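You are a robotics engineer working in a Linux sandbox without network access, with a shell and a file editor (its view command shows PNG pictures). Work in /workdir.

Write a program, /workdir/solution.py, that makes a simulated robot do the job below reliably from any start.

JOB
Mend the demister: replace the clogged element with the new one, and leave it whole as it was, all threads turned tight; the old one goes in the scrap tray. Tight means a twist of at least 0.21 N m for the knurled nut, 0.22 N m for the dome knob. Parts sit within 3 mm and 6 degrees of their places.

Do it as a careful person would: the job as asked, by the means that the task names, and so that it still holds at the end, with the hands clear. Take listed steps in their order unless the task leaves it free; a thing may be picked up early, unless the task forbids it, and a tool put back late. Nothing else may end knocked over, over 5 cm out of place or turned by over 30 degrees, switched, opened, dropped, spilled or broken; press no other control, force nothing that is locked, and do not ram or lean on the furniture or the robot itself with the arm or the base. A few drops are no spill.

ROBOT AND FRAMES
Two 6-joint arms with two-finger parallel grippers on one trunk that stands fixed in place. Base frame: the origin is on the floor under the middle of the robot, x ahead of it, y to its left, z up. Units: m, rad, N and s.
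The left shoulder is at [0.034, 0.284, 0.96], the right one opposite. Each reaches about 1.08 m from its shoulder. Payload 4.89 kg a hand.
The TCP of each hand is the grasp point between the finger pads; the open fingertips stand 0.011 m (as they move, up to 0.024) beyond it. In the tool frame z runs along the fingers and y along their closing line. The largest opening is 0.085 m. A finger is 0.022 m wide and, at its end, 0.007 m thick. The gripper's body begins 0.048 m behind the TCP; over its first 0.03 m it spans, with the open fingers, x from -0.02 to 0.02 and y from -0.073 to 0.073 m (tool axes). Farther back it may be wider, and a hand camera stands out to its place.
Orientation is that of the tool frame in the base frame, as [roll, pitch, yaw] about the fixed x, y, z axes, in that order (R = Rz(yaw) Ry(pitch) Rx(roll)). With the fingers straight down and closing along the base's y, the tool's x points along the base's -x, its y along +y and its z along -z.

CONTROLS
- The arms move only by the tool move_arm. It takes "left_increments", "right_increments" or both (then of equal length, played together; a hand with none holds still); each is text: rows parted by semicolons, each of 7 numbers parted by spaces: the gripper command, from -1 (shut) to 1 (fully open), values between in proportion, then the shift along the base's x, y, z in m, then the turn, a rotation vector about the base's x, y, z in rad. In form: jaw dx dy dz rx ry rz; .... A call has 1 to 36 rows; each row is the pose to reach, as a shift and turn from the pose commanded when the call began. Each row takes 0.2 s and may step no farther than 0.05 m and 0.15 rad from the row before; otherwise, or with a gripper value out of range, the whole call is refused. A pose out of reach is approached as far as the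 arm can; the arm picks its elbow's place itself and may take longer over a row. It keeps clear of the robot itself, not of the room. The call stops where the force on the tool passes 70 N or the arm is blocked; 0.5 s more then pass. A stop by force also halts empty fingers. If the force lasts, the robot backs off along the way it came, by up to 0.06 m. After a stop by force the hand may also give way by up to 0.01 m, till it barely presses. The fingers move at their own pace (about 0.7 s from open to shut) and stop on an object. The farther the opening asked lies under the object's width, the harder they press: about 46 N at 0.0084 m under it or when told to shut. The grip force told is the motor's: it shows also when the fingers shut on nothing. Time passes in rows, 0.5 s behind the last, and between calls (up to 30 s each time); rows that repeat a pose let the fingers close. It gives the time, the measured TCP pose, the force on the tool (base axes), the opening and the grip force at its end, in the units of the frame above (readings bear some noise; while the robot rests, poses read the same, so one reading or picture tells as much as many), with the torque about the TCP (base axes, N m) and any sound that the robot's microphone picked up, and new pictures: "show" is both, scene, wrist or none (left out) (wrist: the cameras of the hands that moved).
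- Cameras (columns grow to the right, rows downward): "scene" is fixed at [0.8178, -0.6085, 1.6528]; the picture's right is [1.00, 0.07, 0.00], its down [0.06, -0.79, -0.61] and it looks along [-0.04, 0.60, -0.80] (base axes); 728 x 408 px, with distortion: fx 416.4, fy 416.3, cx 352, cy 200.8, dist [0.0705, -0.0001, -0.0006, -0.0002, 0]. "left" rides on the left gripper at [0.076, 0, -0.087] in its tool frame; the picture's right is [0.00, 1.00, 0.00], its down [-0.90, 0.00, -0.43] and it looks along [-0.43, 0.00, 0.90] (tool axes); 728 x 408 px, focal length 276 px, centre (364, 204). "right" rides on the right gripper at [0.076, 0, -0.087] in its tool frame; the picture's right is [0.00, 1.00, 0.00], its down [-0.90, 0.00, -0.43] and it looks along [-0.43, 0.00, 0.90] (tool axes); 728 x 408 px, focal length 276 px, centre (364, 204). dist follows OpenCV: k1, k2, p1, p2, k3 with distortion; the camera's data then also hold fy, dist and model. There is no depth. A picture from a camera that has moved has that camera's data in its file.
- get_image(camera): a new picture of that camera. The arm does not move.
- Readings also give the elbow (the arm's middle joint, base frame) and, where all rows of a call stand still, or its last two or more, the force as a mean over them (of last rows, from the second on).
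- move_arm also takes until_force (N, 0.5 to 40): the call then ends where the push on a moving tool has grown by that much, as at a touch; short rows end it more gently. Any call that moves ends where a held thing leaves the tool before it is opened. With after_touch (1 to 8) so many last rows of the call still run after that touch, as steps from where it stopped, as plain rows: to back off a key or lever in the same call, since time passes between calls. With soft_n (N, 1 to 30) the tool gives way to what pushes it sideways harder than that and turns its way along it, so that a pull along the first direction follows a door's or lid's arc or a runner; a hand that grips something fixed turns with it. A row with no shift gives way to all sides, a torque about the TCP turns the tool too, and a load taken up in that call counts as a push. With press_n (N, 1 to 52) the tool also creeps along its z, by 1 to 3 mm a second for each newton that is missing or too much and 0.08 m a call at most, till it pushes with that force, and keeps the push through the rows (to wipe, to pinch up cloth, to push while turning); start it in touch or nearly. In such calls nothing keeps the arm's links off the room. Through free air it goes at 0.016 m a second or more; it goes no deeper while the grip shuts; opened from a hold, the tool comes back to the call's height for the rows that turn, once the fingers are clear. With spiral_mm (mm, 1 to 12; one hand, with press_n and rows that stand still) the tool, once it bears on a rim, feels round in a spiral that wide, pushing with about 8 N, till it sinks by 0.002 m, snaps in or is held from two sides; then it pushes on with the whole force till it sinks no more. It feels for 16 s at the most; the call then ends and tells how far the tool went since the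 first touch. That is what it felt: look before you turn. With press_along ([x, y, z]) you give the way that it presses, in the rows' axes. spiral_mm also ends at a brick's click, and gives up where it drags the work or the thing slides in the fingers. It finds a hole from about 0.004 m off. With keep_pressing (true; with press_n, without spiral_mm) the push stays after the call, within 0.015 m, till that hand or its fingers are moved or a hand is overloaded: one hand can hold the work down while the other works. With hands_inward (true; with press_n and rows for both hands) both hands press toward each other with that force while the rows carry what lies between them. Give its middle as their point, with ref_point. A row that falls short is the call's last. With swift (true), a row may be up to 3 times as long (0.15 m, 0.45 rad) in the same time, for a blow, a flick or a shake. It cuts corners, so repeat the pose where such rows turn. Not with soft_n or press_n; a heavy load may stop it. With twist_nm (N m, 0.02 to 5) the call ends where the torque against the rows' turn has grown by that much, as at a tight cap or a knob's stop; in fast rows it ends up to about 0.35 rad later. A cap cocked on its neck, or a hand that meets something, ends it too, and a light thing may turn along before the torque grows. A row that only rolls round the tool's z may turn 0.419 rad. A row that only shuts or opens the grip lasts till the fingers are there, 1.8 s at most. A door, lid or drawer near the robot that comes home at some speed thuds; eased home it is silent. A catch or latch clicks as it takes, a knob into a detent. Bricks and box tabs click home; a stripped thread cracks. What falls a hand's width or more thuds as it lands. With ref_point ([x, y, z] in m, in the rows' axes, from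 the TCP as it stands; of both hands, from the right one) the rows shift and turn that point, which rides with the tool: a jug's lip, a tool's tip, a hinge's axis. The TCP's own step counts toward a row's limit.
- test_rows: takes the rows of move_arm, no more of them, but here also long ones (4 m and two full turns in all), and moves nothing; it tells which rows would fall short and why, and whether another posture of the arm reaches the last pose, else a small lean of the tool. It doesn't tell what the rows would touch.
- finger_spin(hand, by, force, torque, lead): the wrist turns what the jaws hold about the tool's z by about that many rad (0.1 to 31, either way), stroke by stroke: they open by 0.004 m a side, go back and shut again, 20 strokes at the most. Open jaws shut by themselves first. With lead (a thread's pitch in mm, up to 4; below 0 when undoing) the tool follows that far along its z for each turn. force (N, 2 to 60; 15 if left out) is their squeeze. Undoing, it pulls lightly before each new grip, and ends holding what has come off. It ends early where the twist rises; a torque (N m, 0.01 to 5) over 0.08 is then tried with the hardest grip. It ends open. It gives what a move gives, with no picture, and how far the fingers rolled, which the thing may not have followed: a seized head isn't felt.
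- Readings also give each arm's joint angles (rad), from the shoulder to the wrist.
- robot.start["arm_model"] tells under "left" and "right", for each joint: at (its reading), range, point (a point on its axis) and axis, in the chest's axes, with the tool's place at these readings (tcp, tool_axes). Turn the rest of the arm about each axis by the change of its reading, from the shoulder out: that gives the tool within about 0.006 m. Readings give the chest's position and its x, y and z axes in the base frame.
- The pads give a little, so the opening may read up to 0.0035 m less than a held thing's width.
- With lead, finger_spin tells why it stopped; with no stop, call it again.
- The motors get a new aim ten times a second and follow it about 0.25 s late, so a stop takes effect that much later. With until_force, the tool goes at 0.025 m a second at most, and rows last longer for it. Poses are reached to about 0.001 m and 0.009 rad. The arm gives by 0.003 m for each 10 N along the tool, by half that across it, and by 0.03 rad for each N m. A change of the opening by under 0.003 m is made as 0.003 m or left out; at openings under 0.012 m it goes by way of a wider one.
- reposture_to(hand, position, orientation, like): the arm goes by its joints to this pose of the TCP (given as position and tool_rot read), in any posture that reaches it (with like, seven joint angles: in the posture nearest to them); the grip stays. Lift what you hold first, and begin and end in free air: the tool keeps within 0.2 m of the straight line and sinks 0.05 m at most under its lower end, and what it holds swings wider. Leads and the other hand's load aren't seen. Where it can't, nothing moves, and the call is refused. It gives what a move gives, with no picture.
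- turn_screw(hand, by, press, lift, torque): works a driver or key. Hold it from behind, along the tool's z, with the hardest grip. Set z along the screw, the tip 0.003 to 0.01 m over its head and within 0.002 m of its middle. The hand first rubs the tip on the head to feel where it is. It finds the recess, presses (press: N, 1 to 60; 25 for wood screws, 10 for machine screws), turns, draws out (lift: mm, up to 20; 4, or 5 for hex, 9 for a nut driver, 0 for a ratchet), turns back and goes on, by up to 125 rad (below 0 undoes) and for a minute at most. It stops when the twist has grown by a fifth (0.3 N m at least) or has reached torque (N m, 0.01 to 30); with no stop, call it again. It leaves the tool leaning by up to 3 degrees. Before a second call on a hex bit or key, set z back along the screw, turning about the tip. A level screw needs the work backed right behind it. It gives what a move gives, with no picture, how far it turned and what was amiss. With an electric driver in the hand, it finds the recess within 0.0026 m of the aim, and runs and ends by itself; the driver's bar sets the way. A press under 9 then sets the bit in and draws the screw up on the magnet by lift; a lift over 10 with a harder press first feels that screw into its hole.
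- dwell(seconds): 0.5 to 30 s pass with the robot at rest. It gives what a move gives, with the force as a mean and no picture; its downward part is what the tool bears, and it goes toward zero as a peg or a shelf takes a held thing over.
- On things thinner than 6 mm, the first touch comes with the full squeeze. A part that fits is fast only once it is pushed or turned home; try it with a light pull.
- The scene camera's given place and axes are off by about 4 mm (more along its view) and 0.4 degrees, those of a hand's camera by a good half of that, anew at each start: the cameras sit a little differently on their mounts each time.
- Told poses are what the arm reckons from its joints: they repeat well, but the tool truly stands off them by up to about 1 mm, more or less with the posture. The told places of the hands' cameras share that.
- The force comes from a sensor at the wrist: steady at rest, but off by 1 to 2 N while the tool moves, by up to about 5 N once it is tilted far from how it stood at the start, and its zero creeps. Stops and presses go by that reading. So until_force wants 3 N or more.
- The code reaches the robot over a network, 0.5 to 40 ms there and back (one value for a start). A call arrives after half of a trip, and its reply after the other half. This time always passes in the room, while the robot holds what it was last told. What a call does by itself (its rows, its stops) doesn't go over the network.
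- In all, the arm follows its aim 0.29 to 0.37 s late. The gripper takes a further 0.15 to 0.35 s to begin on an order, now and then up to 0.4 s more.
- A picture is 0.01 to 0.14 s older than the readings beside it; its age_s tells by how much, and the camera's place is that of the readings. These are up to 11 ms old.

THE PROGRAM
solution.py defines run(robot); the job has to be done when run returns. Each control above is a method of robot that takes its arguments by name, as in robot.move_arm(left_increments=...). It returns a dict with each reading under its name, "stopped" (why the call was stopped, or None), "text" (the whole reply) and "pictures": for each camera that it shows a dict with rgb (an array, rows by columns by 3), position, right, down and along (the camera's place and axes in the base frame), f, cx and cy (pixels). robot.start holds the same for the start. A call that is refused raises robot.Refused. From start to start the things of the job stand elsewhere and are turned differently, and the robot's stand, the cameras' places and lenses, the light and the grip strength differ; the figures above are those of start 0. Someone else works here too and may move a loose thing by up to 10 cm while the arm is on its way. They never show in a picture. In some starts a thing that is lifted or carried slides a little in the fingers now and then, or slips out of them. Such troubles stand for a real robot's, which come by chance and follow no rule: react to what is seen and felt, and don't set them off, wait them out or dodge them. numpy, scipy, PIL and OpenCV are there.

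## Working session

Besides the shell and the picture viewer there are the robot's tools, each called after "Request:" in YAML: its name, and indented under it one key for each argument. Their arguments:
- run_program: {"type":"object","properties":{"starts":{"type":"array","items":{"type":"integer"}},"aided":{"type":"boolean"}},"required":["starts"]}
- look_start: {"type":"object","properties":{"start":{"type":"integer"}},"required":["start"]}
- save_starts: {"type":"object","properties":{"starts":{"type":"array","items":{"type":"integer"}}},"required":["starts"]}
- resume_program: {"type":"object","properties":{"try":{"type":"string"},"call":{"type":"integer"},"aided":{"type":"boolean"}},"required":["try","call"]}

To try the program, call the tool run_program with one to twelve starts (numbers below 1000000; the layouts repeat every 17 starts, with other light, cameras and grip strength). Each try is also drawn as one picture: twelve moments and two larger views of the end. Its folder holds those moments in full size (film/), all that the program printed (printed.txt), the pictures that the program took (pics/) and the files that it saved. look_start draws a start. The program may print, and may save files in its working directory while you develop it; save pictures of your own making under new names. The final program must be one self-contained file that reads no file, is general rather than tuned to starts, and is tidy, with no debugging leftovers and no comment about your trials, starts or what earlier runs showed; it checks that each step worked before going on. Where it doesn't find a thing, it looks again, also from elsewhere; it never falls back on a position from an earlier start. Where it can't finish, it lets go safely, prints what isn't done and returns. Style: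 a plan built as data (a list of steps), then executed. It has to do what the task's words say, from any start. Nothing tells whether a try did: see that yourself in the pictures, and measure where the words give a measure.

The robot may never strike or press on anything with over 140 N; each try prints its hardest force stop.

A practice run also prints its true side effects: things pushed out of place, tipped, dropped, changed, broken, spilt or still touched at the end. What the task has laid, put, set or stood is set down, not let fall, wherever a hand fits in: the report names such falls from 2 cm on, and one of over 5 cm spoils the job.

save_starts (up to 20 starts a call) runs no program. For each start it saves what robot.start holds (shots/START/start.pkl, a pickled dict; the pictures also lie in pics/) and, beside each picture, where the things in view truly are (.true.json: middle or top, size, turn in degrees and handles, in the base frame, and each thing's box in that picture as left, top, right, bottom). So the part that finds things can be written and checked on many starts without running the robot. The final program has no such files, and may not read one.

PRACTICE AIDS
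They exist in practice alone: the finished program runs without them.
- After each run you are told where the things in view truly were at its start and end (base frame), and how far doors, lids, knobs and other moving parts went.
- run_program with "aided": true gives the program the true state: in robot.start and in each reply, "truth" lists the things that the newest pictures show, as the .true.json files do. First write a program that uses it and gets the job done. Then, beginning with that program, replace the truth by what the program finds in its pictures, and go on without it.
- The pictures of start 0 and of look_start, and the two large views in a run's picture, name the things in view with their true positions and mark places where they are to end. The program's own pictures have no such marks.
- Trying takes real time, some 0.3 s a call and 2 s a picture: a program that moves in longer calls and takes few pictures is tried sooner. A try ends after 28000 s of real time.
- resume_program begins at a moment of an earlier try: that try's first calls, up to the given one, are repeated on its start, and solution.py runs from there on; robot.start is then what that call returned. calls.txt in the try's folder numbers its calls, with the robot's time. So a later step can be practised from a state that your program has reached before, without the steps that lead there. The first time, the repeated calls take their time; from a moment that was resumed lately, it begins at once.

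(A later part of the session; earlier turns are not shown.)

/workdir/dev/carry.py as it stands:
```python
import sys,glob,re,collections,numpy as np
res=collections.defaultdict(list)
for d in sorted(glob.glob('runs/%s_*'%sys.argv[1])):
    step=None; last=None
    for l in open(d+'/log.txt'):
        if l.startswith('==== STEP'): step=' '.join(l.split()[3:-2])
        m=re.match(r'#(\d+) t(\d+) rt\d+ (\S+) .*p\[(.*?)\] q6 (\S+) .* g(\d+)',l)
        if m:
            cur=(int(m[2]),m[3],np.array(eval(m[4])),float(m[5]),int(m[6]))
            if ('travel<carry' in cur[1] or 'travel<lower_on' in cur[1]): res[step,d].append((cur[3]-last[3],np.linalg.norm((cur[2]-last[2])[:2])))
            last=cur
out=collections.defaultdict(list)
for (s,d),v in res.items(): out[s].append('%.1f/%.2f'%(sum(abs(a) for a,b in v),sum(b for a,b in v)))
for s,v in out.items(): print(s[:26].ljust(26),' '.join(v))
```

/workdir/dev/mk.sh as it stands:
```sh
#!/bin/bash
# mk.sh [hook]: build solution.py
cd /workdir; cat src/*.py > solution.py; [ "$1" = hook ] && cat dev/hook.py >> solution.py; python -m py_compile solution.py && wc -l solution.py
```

```bash
cd /workdir; for d in runs/026_*; do echo "${d: -3} $(grep -h 'TRAY BELIEF\|shows_tray\|find_tray' $d/log.txt | sed 's/ \+/ /g; s/!!!! TRAY BELIEF.*shifted/shift/' | tr '\n' '|' | cut -c1-220)"; done; python dev/carry.py 026; python dev/digest.py 026 | cut -c1-210
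```

```text
150  find_tray [ 1.0149 -0.3012 0.7403] 1.44 0.97| shows_tray True|
151  find_tray [ 0.9547 -0.4027 0.7406] 0.52 0.97| shows_tray True|
152  find_tray [ 0.9988 -0.2847 0.7406] 1.05 0.95| shows_tray True|
153  find_tray [ 0.8705 -0.2318 0.7394] 0.52 0.95|shift by [0.0009 0.062 0. ]| shows_tray False| find_tray [ 0.8714 -0.2318 0.7394] 0.52 0.96| shows_tray True|
156  find_tray [ 0.9232 -0.3605 0.7398] 0.92 0.94|shift by [ 0.036 -0.0508 0. ]| shows_tray False| find_tray [ 0.9233 -0.3633 0.7398] 0.92 0.97| shows_tray True|
157  find_tray [ 0.8552 -0.2966 0.7401] 0.52 0.95| shows_tray True|
160  find_tray [ 0.9187 -0.3486 0.74 ] 0.92 0.95|shift by [0.019 0.051 0. ]| shows_tray False| find_tray [ 0.9176 -0.3496 0.74 ] 0.92 0.94| shows_tray True|
161  find_tray [ 0.9487 -0.1646 0.7397] 0.00 0.95| shows_tray True|
163  find_tray [ 0.9702 -0.2279 0.7394] 0.92 0.92| shows_tray True|
164  find_tray [ 0.8645 -0.434 0.7394] 1.31 0.95| shows_tray True|
166  find_tray [ 0.9274 -0.2439 0.7398] 1.31 0.96| shows_tray True|
168  find_tray [ 0.9559 -0.4125 0.7398] 0.39 0.95| shows_tray True|
unscrew the dome knob      1.2/0.14 0.9/0.14 1.2/0.14 1.2/0.14 1.2/0.14 1.1/0.14 1.1/0.14 1.2/0.14 1.2/0.14 0.4/0.14 1.2/0.14 0.0/0.15
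lift the dome off          0.1/0.17 0.0/0.17 0.1/0.16 0.0/0.16 0.1/0.16 0.0/0.16 0.1/0.16 0.1/0.15 0.1/0.16 0.0/0.17 0.1/0.17 0.1/0.21
unscrew the knurled nut    0.2/0.14 5.3/0.36 0.7/0.14 0.6/0.13 0.7/0.14 0.6/0.13 0.2/0.14 0.2/0.14 0.7/0.14 1.0/0.14 0.1/0.14 1.0/0.14
lift the clamp plate off   0.0/0.13 0.0/0.17 0.0/0.22 0.1/0.13 0.0/0.13 0.0/0.22 0.0/0.13 0.0/0.22 0.0/0.22 0.0/0.18 0.0/0.14 0.0/0.17
put the clogged element in 0.5/0.33 0.0/0.31 0.1/0.31 1.4/0.22 1.5/0.48 0.1/0.17 1.6/0.32 0.4/0.19 0.1/0.20 0.3/0.23 0.1/0.23 0.0/0.32
fit the new element        0.0/0.17 0.1/0.15 0.1/0.16 0.5/0.10 0.0/0.14 0.1/0.14 0.1/0.12 0.1/0.13 0.0/0.20 0.4/0.10 0.2/0.14 0.0/0.18
fit the clamp plate        0.0/0.14 0.0/0.17 0.0/0.22 0.0/0.13 0.0/0.13 0.0/0.21 0.0/0.13 0.0/0.22 0.0/0.22 0.0/0.17 0.0/0.14 0.0/0.17
screw the knurled nut tigh 0.2/0.14 0.0/0.14 0.7/0.14 1.9/0.13 0.7/0.14 2.1/0.13 0.1/0.14 0.2/0.14 0.7/0.14 1.1/0.14 0.1/0.14 0.1/0.14
fit the dome               0.1/0.28 0.0/0.17 0.1/0.16 0.1/0.16 0.0/0.16 0.0/0.16 0.0/0.21 0.1/0.15 0.1/0.16 0.0/0.17 0.1/0.17 0.0/0.17
screw the dome knob tight  1.2/0.14 1.0/0.14 1.2/0.14 1.2/0.14 1.2/0.14 1.1/0.14 1.1/0.14 1.2/0.14 1.2/0.14 0.4/0.14 1.2/0.14 0.0/0.15
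150 meas 0.88 sight (0.0, '13#271') hold (0.81, '13#291') F (7, '7#98') 12+ 36+ 12+ 36+ | 13:seek#273 13:sp 14:sp
151 meas 0.88 sight (0.09, '10#276') hold (0.78, '7#185') F (8, '7#116') 12+ 36+ 12+ 36+ | 7:slipped out of the finger@#141 7:seek#145 7:seek#148 7:slipped out of the finger@#167 7:seek#171 7:does not stand whe
152 meas 0.83 sight (0.7, '13#281') hold (0.72, '13#286') F (7, '9#177') 12+ 36+ 12+ 36+ | 11:sp
153 meas 0.83 sight (0.05, '12#229') hold (0.72, '11#215') F (10, '5#24') 12+ 36+ 12+ 36+ | 9:TRAY BELIEF [ 0.8705 -0.2318  0.739@#177 11:sp 12:seek#231 13:sp 14:sp
156 meas 0.87 sight (0.69, '13#305') hold (0.78, '11#222') F (9, '5#40') 12+ 36+ 12+ 36+ | 9:TRAY BELIEF [ 0.9232 -0.3605  0.739@#179 10:sp 11:sp 12:slipped out of the finger@#239 12:seek#243 14:sp
157 meas 0.86 sight (0.02, '11#208') hold (0.78, '5#71') F (8, '7#112') 12+ 36+ 12+ 36+ | 11:seek#210 11:sp
160 meas 0.85 sight (0.03, '13#300') hold (0.69, '8#161') F (8, '5#40') 12+ 36+ 12+ 36+ | 9:TRAY BELIEF [ 0.9187 -0.3486  0.74 @#177 10:slipped out of the finger@#196 10:seek#200 13:seek#302
161 meas 0.86 sight (0.77, '13#281') hold (0.82, '8#162') F (13, '10#200') 12+ 36+ 12+ 36+ | 10:sp 11:sp
163 meas 0.79 sight (0.59, '8#155') hold (0.66, '11#215') F (8, '7#122') 12+ 36+ 12+ 36+ | 
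164 meas 0.83 sight (0.73, '13#282') hold (0.71, '8#159') F (9, '5#52') 12+ 36+ 12+ 36+ | 11:sp
166 meas 0.84 sight (0.73, '13#282') hold (0.78, '8#160') F (11, '10#202') 12+ 36+ 12+ 36+ | 10:sp 11:sp
168 meas 0.82 sight (0.7, '11#229') hold (0.72, '11#235') F (8, '5#58') 12+ 36+ 12+ 36+ | 6:slipped out of the finger@#86 6:seek#90 10:sp
```

```bash
cd /workdir; dev/mk.sh; awk 'length>120{print FILENAME": "FNR": "length": "$0}' solution.py; grep -n "truth\|pickle\|_say\|TURN_W\|mounts" solution.py; diff dev/final_candidate_1.py solution.py | grep '^>' | cut -c1-125; cp solution.py dev/final_candidate_2.py
```

```text
1379 solution.py
>         mask = np.zeros(self.size, bool)
>                 mask |= self.silhouette(tcp + corners @ axes.T)
>         return mask
>     def silhouette(self, corners):
>         """The pixels that a solid with these corners covers."""
>         hull = cv2.convexHull(np.round(self.project(corners)).astype(np.int32))
>         return cv2.fillConvexPoly(np.zeros(self.size, np.uint8), hull, 1) > 0
> def shows_tray(view, middle, yaw):
>     """Whether the yellow that a view shows about a place, however little, is that of the tray standing there."""
>     box = np.array([(x, y, z) for x in (-TRAY_HALF, TRAY_HALF) for y in (-TRAY_HALF, TRAY_HALF) for z in (0, TRAY_RIM)])
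>     tray, around = (view.silhouette(middle + size * box @ turn(yaw * UP).T) & ~view.blocked for size in (1.0, 1.4))
>     yellow = (view.painted("yellow") > 0) & around
>     return (tray & yellow).sum() > 0.7 * (tray | yellow).sum()
> 
> 
>         self.mount = np.zeros(6)    # of the hand's camera
>     def roomiest(self, poses, part, roll, drawback=lambda pose: 0.0):
>         """Of some poses at a part, one with room for the hand, the wrist toward the robot, and about this roll."""
>             return crowding + 6e-4 * outward + 3e-5 * abs(arm.posture(pose).roll - roll) + drawback(pose)
>         if camera == "scene":
>             return View(picture)
>         return View(picture, self.mount, (self.arm.point, self.arm.axes, self.arm.width))
>             room.cup, self.mount = found.foot, found.mount
>         view.blocked |= view.silhouette(circles(part.shape.profile, found.foot, found.axis, 16))
>     def choose_grip(self, part, roll):
>                 return self.roomiest([self.gripping(part, yaw, part.lean) for yaw in YAWS], part, roll)
>         return self.roomiest(poses, part, self.arm.roll_angle, tilt_left)
>     def reach_for(self, part, roll):
>         arm, pose = self.arm, self.choose_grip(part, roll)
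>     def take(self, part, roll):
>         """Pick a part up, if there is room with the last joint at this angle, and lift it to be carried."""
>         if not any(self.reach_for(part, roll) and self.grasp(part) for _ in range(4)):
>         return self.roomiest([self.holding(part, spot, yaw) for yaw in YAWS], part, self.arm.roll_angle)
> 
>     def roll_at(self, part, place):
>         """The last joint's angle at which a part is best put in a place."""
>         room, arm = self.room, self.arm
>         if part.pitch:
>             return -arm.ROLL_END
>         spots = {"bench": room.parking_spots(part, arm.shoulder), "tray": [room.tray], "demister": [room.cup]}
>         for spot in spots[place]:
>             with suppress(Trouble):
>                 poses = [Pose(spot + part.grip * UP, yaw, part.lean) for yaw in YAWS]
>                 return arm.posture(self.roomiest(poses, part, arm.roll_angle)).roll
>         return arm.roll_angle
>             if not shows_tray(view, room.tray, room.tray_yaw):
>                 self.travel(self.vantage(aim, np.copysign(1.4, self.arm.roll_angle)), part)
>                 self.seek_tray(aim, 0.14, [self.look()])
>     def transfer(self, name, place):
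>         put = {"bench": self.park, "tray": self.scrap, "demister": self.mount_part}[place]
>                 self.take(part, self.roll_at(part, place))
>                     return put(part)
>     ("unscrew the dome knob", Job.transfer, "dome knob", "bench"),
>     ("lift the dome off", Job.transfer, "dome", "bench"),
>     ("unscrew the knurled nut", Job.transfer, "knurled nut", "bench"),
>     ("lift the clamp plate off", Job.transfer, "clamp plate", "bench"),
>     ("put the clogged element in the scrap tray", Job.transfer, "clogged element", "tray"),
>     ("fit the new element", Job.transfer, "new element", "demister"),
>     ("fit the clamp plate", Job.transfer, "clamp plate", "demister"),
>     ("screw the knurled nut tight", Job.transfer, "knurled nut", "demister"),
>     ("fit the dome", Job.transfer, "dome", "demister"),
>     ("screw the dome knob tight", Job.transfer, "dome knob", "demister"),
```

Request:
run_program:
  starts: [172,173,174,175,176,177,178,179,180,181,182,183]
  aided: false

```text
start 172: the program ran to its end; ended at 705 s after 347 calls; force stops 0; side effects: none; picture: runs/027_start172/film.png
truly, at the start (base frame, m): element middle [0.755, -0.217, 0.762], turned 129.0 degrees; filter dome middle [0.764, -0.085, 0.818], turned -45.0 degrees; dome knob middle [0.764, -0.085, 0.878], turned -45.0 degrees; scrap tray top [0.955, -0.124, 0.744], turned -59.0 degrees; fire hose cabinet right door middle [0.533, 0.526, 1.1], turned to 0.0 degrees (shut 0.0, open 100.0)
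truly, at the end (base frame, m): element middle [0.764, -0.084, 0.79], turned 122.0 degrees; filter dome middle [0.765, -0.084, 0.818], turned -45.0 degrees; dome knob middle [0.764, -0.085, 0.878], turned 169.0 degrees; clogged element middle [0.954, -0.125, 0.766], turned -3.0 degrees; scrap tray top [0.955, -0.123, 0.744], turned -59.0 degrees; fire hose cabinet right door middle [0.533, 0.526, 1.1], turned to 0.0 degrees (shut 0.0, open 100.0); scrap tray middle [0.955, -0.123, 0.755], turned -59.0 degrees
truly, parts that move: fire hose cabinet right door turns from 0 (shut) to 100 (open) degrees: 0 at the start, 0 to 0 on the way, 0 at the end
Done: draw the left arm back.
Done: find the demister.
Done: measure the demister.
Done: find the new element.
Done: find the scrap tray and free room.
Done: unscrew the dome knob.
Done: lift the dome off.
Done: unscrew the knurled nut.
Done: lift the clamp plate off.
Done: put the clogged element in the scrap tray.
Done: fit the new element.
Done: fit the clamp plate.
Done: screw the knurled nut tight.
Done: fit the dome.
Done: screw the dome knob tight.
Done: stand clear.

start 173: the program ran to its end; ended at 694 s after 344 calls; force stops 0; side effects: none; picture: runs/027_start173/film.png
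truly, at the start (base frame, m): element middle [0.813, -0.215, 0.762], turned 21.0 degrees; filter dome middle [0.764, -0.085, 0.818], turned -45.0 degrees; dome knob middle [0.764, -0.085, 0.878], turned -45.0 degrees; scrap tray top [0.926, -0.364, 0.744], turned -38.0 degrees; fire hose cabinet right door middle [0.533, 0.526, 1.1], turned to 0.0 degrees (shut 0.0, open 100.0)
truly, at the end (base frame, m): element middle [0.763, -0.085, 0.79], turned 28.0 degrees; filter dome middle [0.763, -0.085, 0.818], turned -46.0 degrees; dome knob middle [0.764, -0.085, 0.878], turned 177.0 degrees; clogged element middle [0.927, -0.361, 0.766], turned -67.0 degrees; scrap tray top [0.926, -0.364, 0.744], turned -38.0 degrees; fire hose cabinet right door middle [0.533, 0.526, 1.1], turned to 0.0 degrees (shut 0.0, open 100.0)
truly, parts that move: fire hose cabinet right door turns from 0 (shut) to 100 (open) degrees: 0 at the start, 0 to 0 on the way, 0 at the end; blue mailer left inner wall turns from 90 (shut) to 0 (open) degrees: 0 at the start, 0 to 0 on the way, 0 at the end; blue mailer left wall top turns from 90 (shut) to 0 (open) degrees: 0 at the start, 0 to 0 on the way, 0 at the end; blue mailer left outer wall turns from 90 (shut) to 0 (open) degrees: -0 at the start, -0 to -0 on the way, -0 at the end; blue mailer left front ear turns from 90 (shut) to 0 (open) degrees: -0 at the start, -0 to -0 on the way, -0 at the end
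Done: draw the left arm back.
Done: find the demister.
Done: measure the demister.
Done: find the new element.
Done: find the scrap tray and free room.
Done: unscrew the dome knob.
Done: lift the dome off.
Done: unscrew the knurled nut.
Done: lift the clamp plate off.
Done: put the clogged element in the scrap tray.
Done: fit the new element.
Done: fit the clamp plate.
Done: screw the knurled nut tight.
Done: fit the dome.
Done: screw the dome knob tight.
Done: stand clear.

start 174: the program ran to its end; ended at 700 s after 343 calls; force stops 0; side effects: none; picture: runs/027_start174/film.png
truly, at the start (base frame, m): element middle [0.645, -0.217, 0.762], turned 14.0 degrees; filter dome middle [0.764, -0.156, 0.818], turned -45.0 degrees; dome knob middle [0.764, -0.156, 0.878], turned -45.0 degrees; scrap tray top [0.856, -0.298, 0.744], turned 117.0 degrees; fire hose cabinet right door middle [0.533, 0.455, 1.1], turned to 0.0 degrees (shut 0.0, open 100.0)
truly, at the end (base frame, m): element middle [0.763, -0.156, 0.79], turned 13.0 degrees; filter dome middle [0.763, -0.156, 0.818], turned -46.0 degrees; dome knob middle [0.764, -0.156, 0.878], turned -174.0 degrees; clogged element middle [0.856, -0.295, 0.766], turned -52.0 degrees; scrap tray top [0.856, -0.297, 0.744], turned 117.0 degrees; fire hose cabinet right door middle [0.533, 0.455, 1.1], turned to 0.0 degrees (shut 0.0, open 100.0); scrap tray middle [0.856, -0.297, 0.755], turned 117.0 degrees; demister leaflet middle [1.005, -0.093, 0.873], turned -29.0 degrees
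truly, parts that move: fire hose cabinet right door turns from 0 (shut) to 100 (open) degrees: 0 at the start, 0 to 0 on the way, 0 at the end
Done: draw the left arm back.
Done: find the demister.
Done: measure the demister.
Done: find the new element.
Done: find the scrap tray and free room.
Done: unscrew the dome knob.
Done: lift the dome off.
Done: unscrew the knurled nut.
Done: lift the clamp plate off.
Done: put the clogged element in the scrap tray.
Done: fit the new element.
Done: fit the clamp plate.
Done: screw the knurled nut tight.
Done: fit the dome.
Done: screw the dome knob tight.
Done: stand clear.

start 175: the program ran to its end; ended at 721 s after 343 calls; force stops 0; side effects: none; picture: runs/027_start175/film.png
truly, at the start (base frame, m): element middle [0.657, -0.131, 0.762], turned -56.0 degrees; filter dome middle [0.764, -0.085, 0.818], turned -45.0 degrees; dome knob middle [0.764, -0.085, 0.878], turned -45.0 degrees; scrap tray top [1.0, -0.226, 0.744], turned 123.0 degrees; fire hose cabinet right door middle [0.533, 0.526, 1.1], turned to 0.0 degrees (shut 0.0, open 100.0)
truly, at the end (base frame, m): element middle [0.764, -0.085, 0.79], turned -71.0 degrees; filter dome middle [0.764, -0.086, 0.818], turned -45.0 degrees; dome knob middle [0.764, -0.085, 0.878], turned -173.0 degrees; clogged element middle [1.0, -0.224, 0.766], turned -57.0 degrees; scrap tray top [1.0, -0.226, 0.744], turned 123.0 degrees; fire hose cabinet right door middle [0.533, 0.526, 1.1], turned to 0.0 degrees (shut 0.0, open 100.0)
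truly, parts that move: fire hose cabinet right door turns from 0 (shut) to 100 (open) degrees: 0 at the start, 0 to 0 on the way, 0 at the end; blue mailer left inner wall turns from 90 (shut) to 0 (open) degrees: 0 at the start, 0 to 0 on the way, 0 at the end; blue mailer left wall top turns from 90 (shut) to 0 (open) degrees: 0 at the start, 0 to 0 on the way, 0 at the end
Done: draw the left arm back.
Done: find the demister.
Done: measure the demister.
Done: find the new element.
Done: find the scrap tray and free room.
Done: unscrew the dome knob.
Done: lift the dome off.
Done: unscrew the knurled nut.
Done: lift the clamp plate off.
Done: put the clogged element in the scrap tray.
Done: fit the new element.
Done: fit the clamp plate.
Done: screw the knurled nut tight.
Done: fit the dome.
Done: screw the dome knob tight.
Done: stand clear.

start 176: the program ran to its end; ended at 709 s after 348 calls; force stops 0; side effects: none; picture: runs/027_start176/film.png
truly, at the start (base frame, m): element middle [0.681, -0.219, 0.762], turned 123.0 degrees; filter dome middle [0.728, -0.12, 0.818], turned -45.0 degrees; dome knob middle [0.728, -0.12, 0.878], turned -45.0 degrees; scrap tray top [0.925, -0.356, 0.744], turned -15.0 degrees; fire hose cabinet right door middle [0.498, 0.491, 1.1], turned to 0.0 degrees (shut 0.0, open 100.0)
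truly, at the end (base frame, m): element middle [0.728, -0.12, 0.79], turned 93.0 degrees; filter dome middle [0.727, -0.12, 0.818], turned -45.0 degrees; dome knob middle [0.728, -0.12, 0.878], turned 157.0 degrees; clogged element middle [0.923, -0.356, 0.766], turned -14.0 degrees; scrap tray top [0.926, -0.356, 0.744], turned -15.0 degrees; fire hose cabinet right door middle [0.498, 0.491, 1.1], turned to 0.0 degrees (shut 0.0, open 100.0)
truly, parts that move: fire hose cabinet right door turns from 0 (shut) to 100 (open) degrees: 0 at the start, 0 to 0 on the way, 0 at the end; blue mailer left inner wall turns from 90 (shut) to 0 (open) degrees: 0 at the start, 0 to 0 on the way, 0 at the end; blue mailer left wall top turns from 90 (shut) to 0 (open) degrees: 0 at the start, 0 to 0 on the way, 0 at the end; blue mailer left outer wall turns from 90 (shut) to 0 (open) degrees: -0 at the start, -0 to -0 on the way, -0 at the end; blue mailer left back ear turns from 90 (shut) to 0 (open) degrees: 0 at the start, 0 to 0 on the way, 0 at the end; blue mailer left front ear turns from 90 (shut) to 0 (open) degrees: -0 at the start, -0 to -0 on the way, -0 at the end
Done: draw the left arm back.
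Done: find the demister.
Done: measure the demister.
Done: find the new element.
Done: find the scrap tray and free room.
Done: unscrew the dome knob.
Done: lift the dome off.
Done: unscrew the knurled nut.
Done: lift the clamp plate off.
Done: put the clogged element in the scrap tray.
Done: fit the new element.
Done: fit the clamp plate.
Done: screw the knurled nut tight.
Done: fit the dome.
Done: screw the dome knob tight.
Done: stand clear.

start 177: the program ran to its end; ended at 712 s after 342 calls; force stops 0; side effects: none; picture: runs/027_start177/film.png
truly, at the start (base frame, m): element middle [0.698, -0.165, 0.762], turned -166.0 degrees; filter dome middle [0.799, -0.12, 0.818], turned -45.0 degrees; dome knob middle [0.799, -0.12, 0.878], turned -45.0 degrees; scrap tray top [0.918, -0.348, 0.744], turned -35.0 degrees; fire hose cabinet right door middle [0.569, 0.491, 1.1], turned to 0.0 degrees (shut 0.0, open 100.0)
truly, at the end (base frame, m): element middle [0.799, -0.12, 0.79], turned -159.0 degrees; filter dome middle [0.799, -0.121, 0.818], turned -45.0 degrees; dome knob middle [0.799, -0.12, 0.878], turned -172.0 degrees; clogged element middle [0.919, -0.349, 0.766], turned -66.0 degrees; scrap tray top [0.918, -0.348, 0.744], turned -35.0 degrees; fire hose cabinet right door middle [0.569, 0.491, 1.1], turned to 0.0 degrees (shut 0.0, open 100.0); demister leaflet middle [0.993, 0.018, 0.873], turned -65.0 degrees; scrap tray middle [0.918, -0.348, 0.755], turned -35.0 degrees
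truly, parts that move: fire hose cabinet right door turns from 0 (shut) to 100 (open) degrees: 0 at the start, 0 to 0 on the way, 0 at the end; blue mailer left inner wall turns from 90 (shut) to 0 (open) degrees: 0 at the start, 0 to 0 on the way, 0 at the end; blue mailer left wall top turns from 90 (shut) to 0 (open) degrees: 0 at the start, 0 to 0 on the way, 0 at the end
Done: draw the left arm back.
Done: find the demister.
Done: measure the demister.
Done: find the new element.
Done: find the scrap tray and free room.
Done: unscrew the dome knob.
Done: lift the dome off.
Done: unscrew the knurled nut.
Done: lift the clamp plate off.
Done: put the clogged element in the scrap tray.
Done: fit the new element.
Done: fit the clamp plate.
Done: screw the knurled nut tight.
Done: fit the dome.
Done: screw the dome knob tight.
Done: stand clear.

start 178: the program ran to its end; ended at 752 s after 365 calls; force stops 0; side effects: none; picture: runs/027_start178/film.png
truly, at the start (base frame, m): element middle [0.699, -0.133, 0.762], turned 55.0 degrees; filter dome middle [0.799, -0.05, 0.818], turned -45.0 degrees; dome knob middle [0.799, -0.05, 0.878], turned -45.0 degrees; scrap tray top [0.95, -0.168, 0.744], turned 2.0 degrees; fire hose cabinet right door middle [0.569, 0.561, 1.1], turned to 0.0 degrees (shut 0.0, open 100.0)
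truly, at the end (base frame, m): element middle [0.799, -0.049, 0.79], turned 47.0 degrees; filter dome middle [0.798, -0.05, 0.818], turned -45.0 degrees; dome knob middle [0.799, -0.05, 0.878], turned 177.0 degrees; clogged element middle [0.949, -0.17, 0.766], turned -37.0 degrees; scrap tray top [0.951, -0.168, 0.744], turned 2.0 degrees; fire hose cabinet right door middle [0.569, 0.561, 1.1], turned to 0.0 degrees (shut 0.0, open 100.0); scrap tray middle [0.951, -0.168, 0.755], turned 2.0 degrees
truly, parts that move: fire hose cabinet right door turns from 0 (shut) to 100 (open) degrees: 0 at the start, 0 to 0 on the way, 0 at the end
Done: draw the left arm back.
Done: find the demister.
Done: measure the demister.
Done: find the new element.
Done: find the scrap tray and free room.
Done: unscrew the dome knob.
The dome slipped out of the fingers; fetching it again.
Done: lift the dome off.
Done: unscrew the knurled nut.
Done: lift the clamp plate off.
Done: put the clogged element in the scrap tray.
Done: fit the new element.
Done: fit the clamp plate.
Done: screw the knurled nut tight.
Done: fit the dome.
Done: screw the dome knob tight.
Done: stand clear.

start 179: the program ran to its end; ended at 740 s after 347 calls; force stops 0; side effects: none; picture: runs/027_start179/film.png
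truly, at the start (base frame, m): element middle [0.839, -0.303, 0.762], turned -105.0 degrees; filter dome middle [0.764, -0.156, 0.818], turned -45.0 degrees; dome knob middle [0.764, -0.156, 0.878], turned -45.0 degrees; scrap tray top [0.967, -0.386, 0.744], turned -29.0 degrees; fire hose cabinet right door middle [0.533, 0.455, 1.1], turned to 0.0 degrees (shut 0.0, open 100.0)
truly, at the end (base frame, m): filter dome middle [0.764, -0.156, 0.818], turned -45.0 degrees; dome knob middle [0.764, -0.156, 0.878], turned -180.0 degrees; clogged element middle [0.964, -0.382, 0.766], turned -52.0 degrees; scrap tray top [0.967, -0.386, 0.744], turned -29.0 degrees; fire hose cabinet right door middle [0.533, 0.455, 1.1], turned to 0.0 degrees (shut 0.0, open 100.0)
truly, parts that move: fire hose cabinet right door turns from 0 (shut) to 100 (open) degrees: 0 at the start, 0 to 0 on the way, 0 at the end; blue mailer left inner wall turns from 90 (shut) to 0 (open) degrees: 0 at the start, 0 to 0 on the way, 0 at the end; blue mailer left wall top turns from 90 (shut) to 0 (open) degrees: 0 at the start, 0 to 0 on the way, 0 at the end; blue mailer left outer wall turns from 90 (shut) to 0 (open) degrees: -0 at the start, -0 to -0 on the way, -0 at the end; blue mailer left back ear turns from 90 (shut) to 0 (open) degrees: 0 at the start, 0 to 0 on the way, 0 at the end; blue mailer left front ear turns from 90 (shut) to 0 (open) degrees: -0 at the start, -0 to -0 on the way, -0 at the end
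Done: draw the left arm back.
Done: find the demister.
Done: measure the demister.
Done: find the new element.
Done: find the scrap tray and free room.
Done: unscrew the dome knob.
Done: lift the dome off.
Done: unscrew the knurled nut.
Done: lift the clamp plate off.
Done: put the clogged element in the scrap tray.
Done: fit the new element.
Done: fit the clamp plate.
Done: screw the knurled nut tight.
Done: fit the dome.
Done: screw the dome knob tight.
Done: stand clear.

start 180: the program ran to its end; ended at 703 s after 353 calls; force stops 0; side effects: none; picture: runs/027_start180/film.png
truly, at the start (base frame, m): element middle [0.829, -0.29, 0.762], turned 121.0 degrees; filter dome middle [0.834, -0.085, 0.818], turned -45.0 degrees; dome knob middle [0.834, -0.085, 0.878], turned -45.0 degrees; scrap tray top [0.974, -0.232, 0.744], turned 139.0 degrees; fire hose cabinet right door middle [0.604, 0.526, 1.1], turned to 0.0 degrees (shut 0.0, open 100.0)
truly, at the end (base frame, m): element middle [0.834, -0.084, 0.79], turned 135.0 degrees; filter dome middle [0.834, -0.084, 0.818], turned -45.0 degrees; dome knob middle [0.834, -0.085, 0.878], turned -167.0 degrees; clogged element middle [0.97, -0.229, 0.766], turned -60.0 degrees; scrap tray top [0.974, -0.232, 0.744], turned 139.0 degrees; fire hose cabinet right door middle [0.604, 0.526, 1.1], turned to 0.0 degrees (shut 0.0, open 100.0); scrap tray middle [0.974, -0.232, 0.755], turned 139.0 degrees
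truly, parts that move: fire hose cabinet right door turns from 0 (shut) to 100 (open) degrees: 0 at the start, 0 to 0 on the way, 0 at the end
Done: draw the left arm back.
Done: find the demister.
Done: measure the demister.
Done: find the new element.
Done: find the scrap tray and free room.
Done: unscrew the dome knob.
Done: lift the dome off.
Done: unscrew the knurled nut.
Done: lift the clamp plate off.
Done: put the clogged element in the scrap tray.
Done: fit the new element.
Done: fit the clamp plate.
Done: screw the knurled nut tight.
Done: fit the dome.
Done: screw the dome knob tight.
Done: stand clear.

start 181: the program ran to its end; ended at 686 s after 340 calls; force stops 0; side effects: none; picture: runs/027_start181/film.png
truly, at the start (base frame, m): element middle [0.681, -0.291, 0.762], turned 56.0 degrees; filter dome middle [0.764, -0.226, 0.818], turned -45.0 degrees; dome knob middle [0.764, -0.226, 0.878], turned -45.0 degrees; scrap tray top [0.867, -0.434, 0.744], turned -108.0 degrees; fire hose cabinet right door middle [0.533, 0.385, 1.1], turned to 0.0 degrees (shut 0.0, open 100.0)
truly, at the end (base frame, m): element middle [0.764, -0.227, 0.79], turned 41.0 degrees; filter dome middle [0.764, -0.227, 0.818], turned -45.0 degrees; dome knob middle [0.764, -0.226, 0.878], turned -172.0 degrees; clogged element middle [0.864, -0.434, 0.766], turned -37.0 degrees; scrap tray top [0.867, -0.434, 0.744], turned -108.0 degrees; fire hose cabinet right door middle [0.533, 0.385, 1.1], turned to 0.0 degrees (shut 0.0, open 100.0); demister leaflet middle [0.958, -0.092, 0.873], turned -59.0 degrees; scrap tray middle [0.867, -0.434, 0.755], turned -108.0 degrees
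truly, parts that move: fire hose cabinet right door turns from 0 (shut) to 100 (open) degrees: 0 at the start, 0 to 0 on the way, 0 at the end; blue mailer left inner wall turns from 90 (shut) to 0 (open) degrees: 0 at the start, 0 to 0 on the way, 0 at the end
Done: draw the left arm back.
Done: find the demister.
Done: measure the demister.
Done: find the new element.
Done: find the scrap tray and free room.
Done: unscrew the dome knob.
Done: lift the dome off.
Done: unscrew the knurled nut.
Done: lift the clamp plate off.
Done: put the clogged element in the scrap tray.
Done: fit the new element.
Done: fit the clamp plate.
Done: screw the knurled nut tight.
Done: fit the dome.
Done: screw the dome knob tight.
Done: stand clear.

start 182: the program ran to its end; ended at 693 s after 344 calls; force stops 0; side effects: none; picture: runs/027_start182/film.png
truly, at the start (base frame, m): element middle [0.678, -0.164, 0.762], turned 49.0 degrees; filter dome middle [0.799, -0.12, 0.818], turned -45.0 degrees; dome knob middle [0.799, -0.12, 0.878], turned -45.0 degrees; scrap tray top [1.013, -0.297, 0.744], turned -64.0 degrees; fire hose cabinet right door middle [0.569, 0.491, 1.1], turned to 0.0 degrees (shut 0.0, open 100.0)
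truly, at the end (base frame, m): element middle [0.798, -0.121, 0.79], turned 48.0 degrees; filter dome middle [0.799, -0.121, 0.818], turned -45.0 degrees; dome knob middle [0.799, -0.12, 0.878], turned 177.0 degrees; clogged element middle [1.011, -0.297, 0.766], turned -61.0 degrees; scrap tray top [1.014, -0.297, 0.744], turned -64.0 degrees; fire hose cabinet right door middle [0.569, 0.491, 1.1], turned to 0.0 degrees (shut 0.0, open 100.0)
truly, parts that move: fire hose cabinet right door turns from 0 (shut) to 100 (open) degrees: 0 at the start, 0 to 0 on the way, 0 at the end; blue mailer left inner wall turns from 90 (shut) to 0 (open) degrees: 0 at the start, 0 to 0 on the way, 0 at the end
Done: draw the left arm back.
Done: find the demister.
Done: measure the demister.
Done: find the new element.
Done: find the scrap tray and free room.
Done: unscrew the dome knob.
Done: lift the dome off.
Done: unscrew the knurled nut.
Done: lift the clamp plate off.
Done: put the clogged element in the scrap tray.
Done: fit the new element.
Done: fit the clamp plate.
Done: screw the knurled nut tight.
Done: fit the dome.
Done: screw the dome knob tight.
Done: stand clear.

start 183: the program ran to its end; ended at 698 s after 344 calls; force stops 0; side effects: none; picture: runs/027_start183/film.png
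truly, at the start (base frame, m): element middle [0.896, -0.037, 0.762], turned -156.0 degrees; filter dome middle [0.764, -0.085, 0.818], turned -45.0 degrees; dome knob middle [0.764, -0.085, 0.878], turned -45.0 degrees; scrap tray top [0.929, -0.245, 0.744], turned 77.0 degrees; fire hose cabinet right door middle [0.533, 0.526, 1.1], turned to 0.0 degrees (shut 0.0, open 100.0)
truly, at the end (base frame, m): element middle [0.763, -0.085, 0.79], turned -170.0 degrees; filter dome middle [0.763, -0.084, 0.818], turned -45.0 degrees; dome knob middle [0.764, -0.085, 0.878], turned -170.0 degrees; clogged element middle [0.925, -0.245, 0.766], turned -52.0 degrees; scrap tray top [0.929, -0.245, 0.744], turned 77.0 degrees; fire hose cabinet right door middle [0.533, 0.526, 1.1], turned to 0.0 degrees (shut 0.0, open 100.0); scrap tray middle [0.929, -0.245, 0.755], turned 77.0 degrees
truly, parts that move: fire hose cabinet right door turns from 0 (shut) to 100 (open) degrees: 0 at the start, 0 to 0 on the way, 0 at the end; blue mailer left inner wall turns from 90 (shut) to 0 (open) degrees: 0 at the start, 0 to 0 on the way, 0 at the end
Done: draw the left arm back.
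Done: find the demister.
Done: measure the demister.
Done: find the new element.
Done: find the scrap tray and free room.
Done: unscrew the dome knob.
Done: lift the dome off.
Done: unscrew the knurled nut.
Done: lift the clamp plate off.
Done: put the clogged element in the scrap tray.
Done: fit the new element.
Done: fit the clamp plate.
Done: screw the knurled nut tight.
Done: fit the dome.
Done: screw the dome knob tight.
Done: stand clear.
```

```bash
cd /workdir; for d in runs/027_*; do echo -n "${d: -3}:$(grep -c finger_spin $d/calls.txt) "; done; cat > dev/ends.py <<'E'
import cv2,glob,sys,numpy as np
ims=[]
for d in sorted(glob.glob('runs/%s_*'%sys.argv[1])):
    im=cv2.imread(sorted(glob.glob(d+'/film/11_*'))[0]); h,w=im.shape[:2]
    im=cv2.resize(im[int(h*.15):int(h*.95),int(w*.3):int(w*.85)],(320,260))
    cv2.putText(im,d[-3:],(5,22),0,0.7,(0,255,255),2); ims.append(im)
for f in sys.argv[2:]:
    im=cv2.resize(cv2.imread(f)[120:408,187:541],(320,260)); cv2.putText(im,f.split('/')[-1][:3],(5,22),0,0.7,(0,255,0),2); ims.append(im)
cv2.imwrite('pics/ends.png',np.vstack([np.hstack(ims[i:i+4]) for i in range(0,len(ims),4)]))
E
P=($(ls runs/027_start179/pics/*right.png | tail -22)); echo; echo ${P[@]##*/}; python dev/ends.py 027 ${P[0]} ${P[3]} ${P[9]} ${P[14]}
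```

```text
172:4 173:4 174:4 175:4 176:4 177:4 178:4 179:4 180:4 181:4 182:4 183:4 
249_right.png 251_right.png 254_right.png 256_right.png 258_right.png 266_right.png 272_right.png 274_right.png 277_right.png 280_right.png 323_right.png 326_right.png 328_right.png 331_right.png 334_right.png 336_right.png 341_right.png 345_right.png 347_right.png 351_right.png 354_right.png 396_right.png
```

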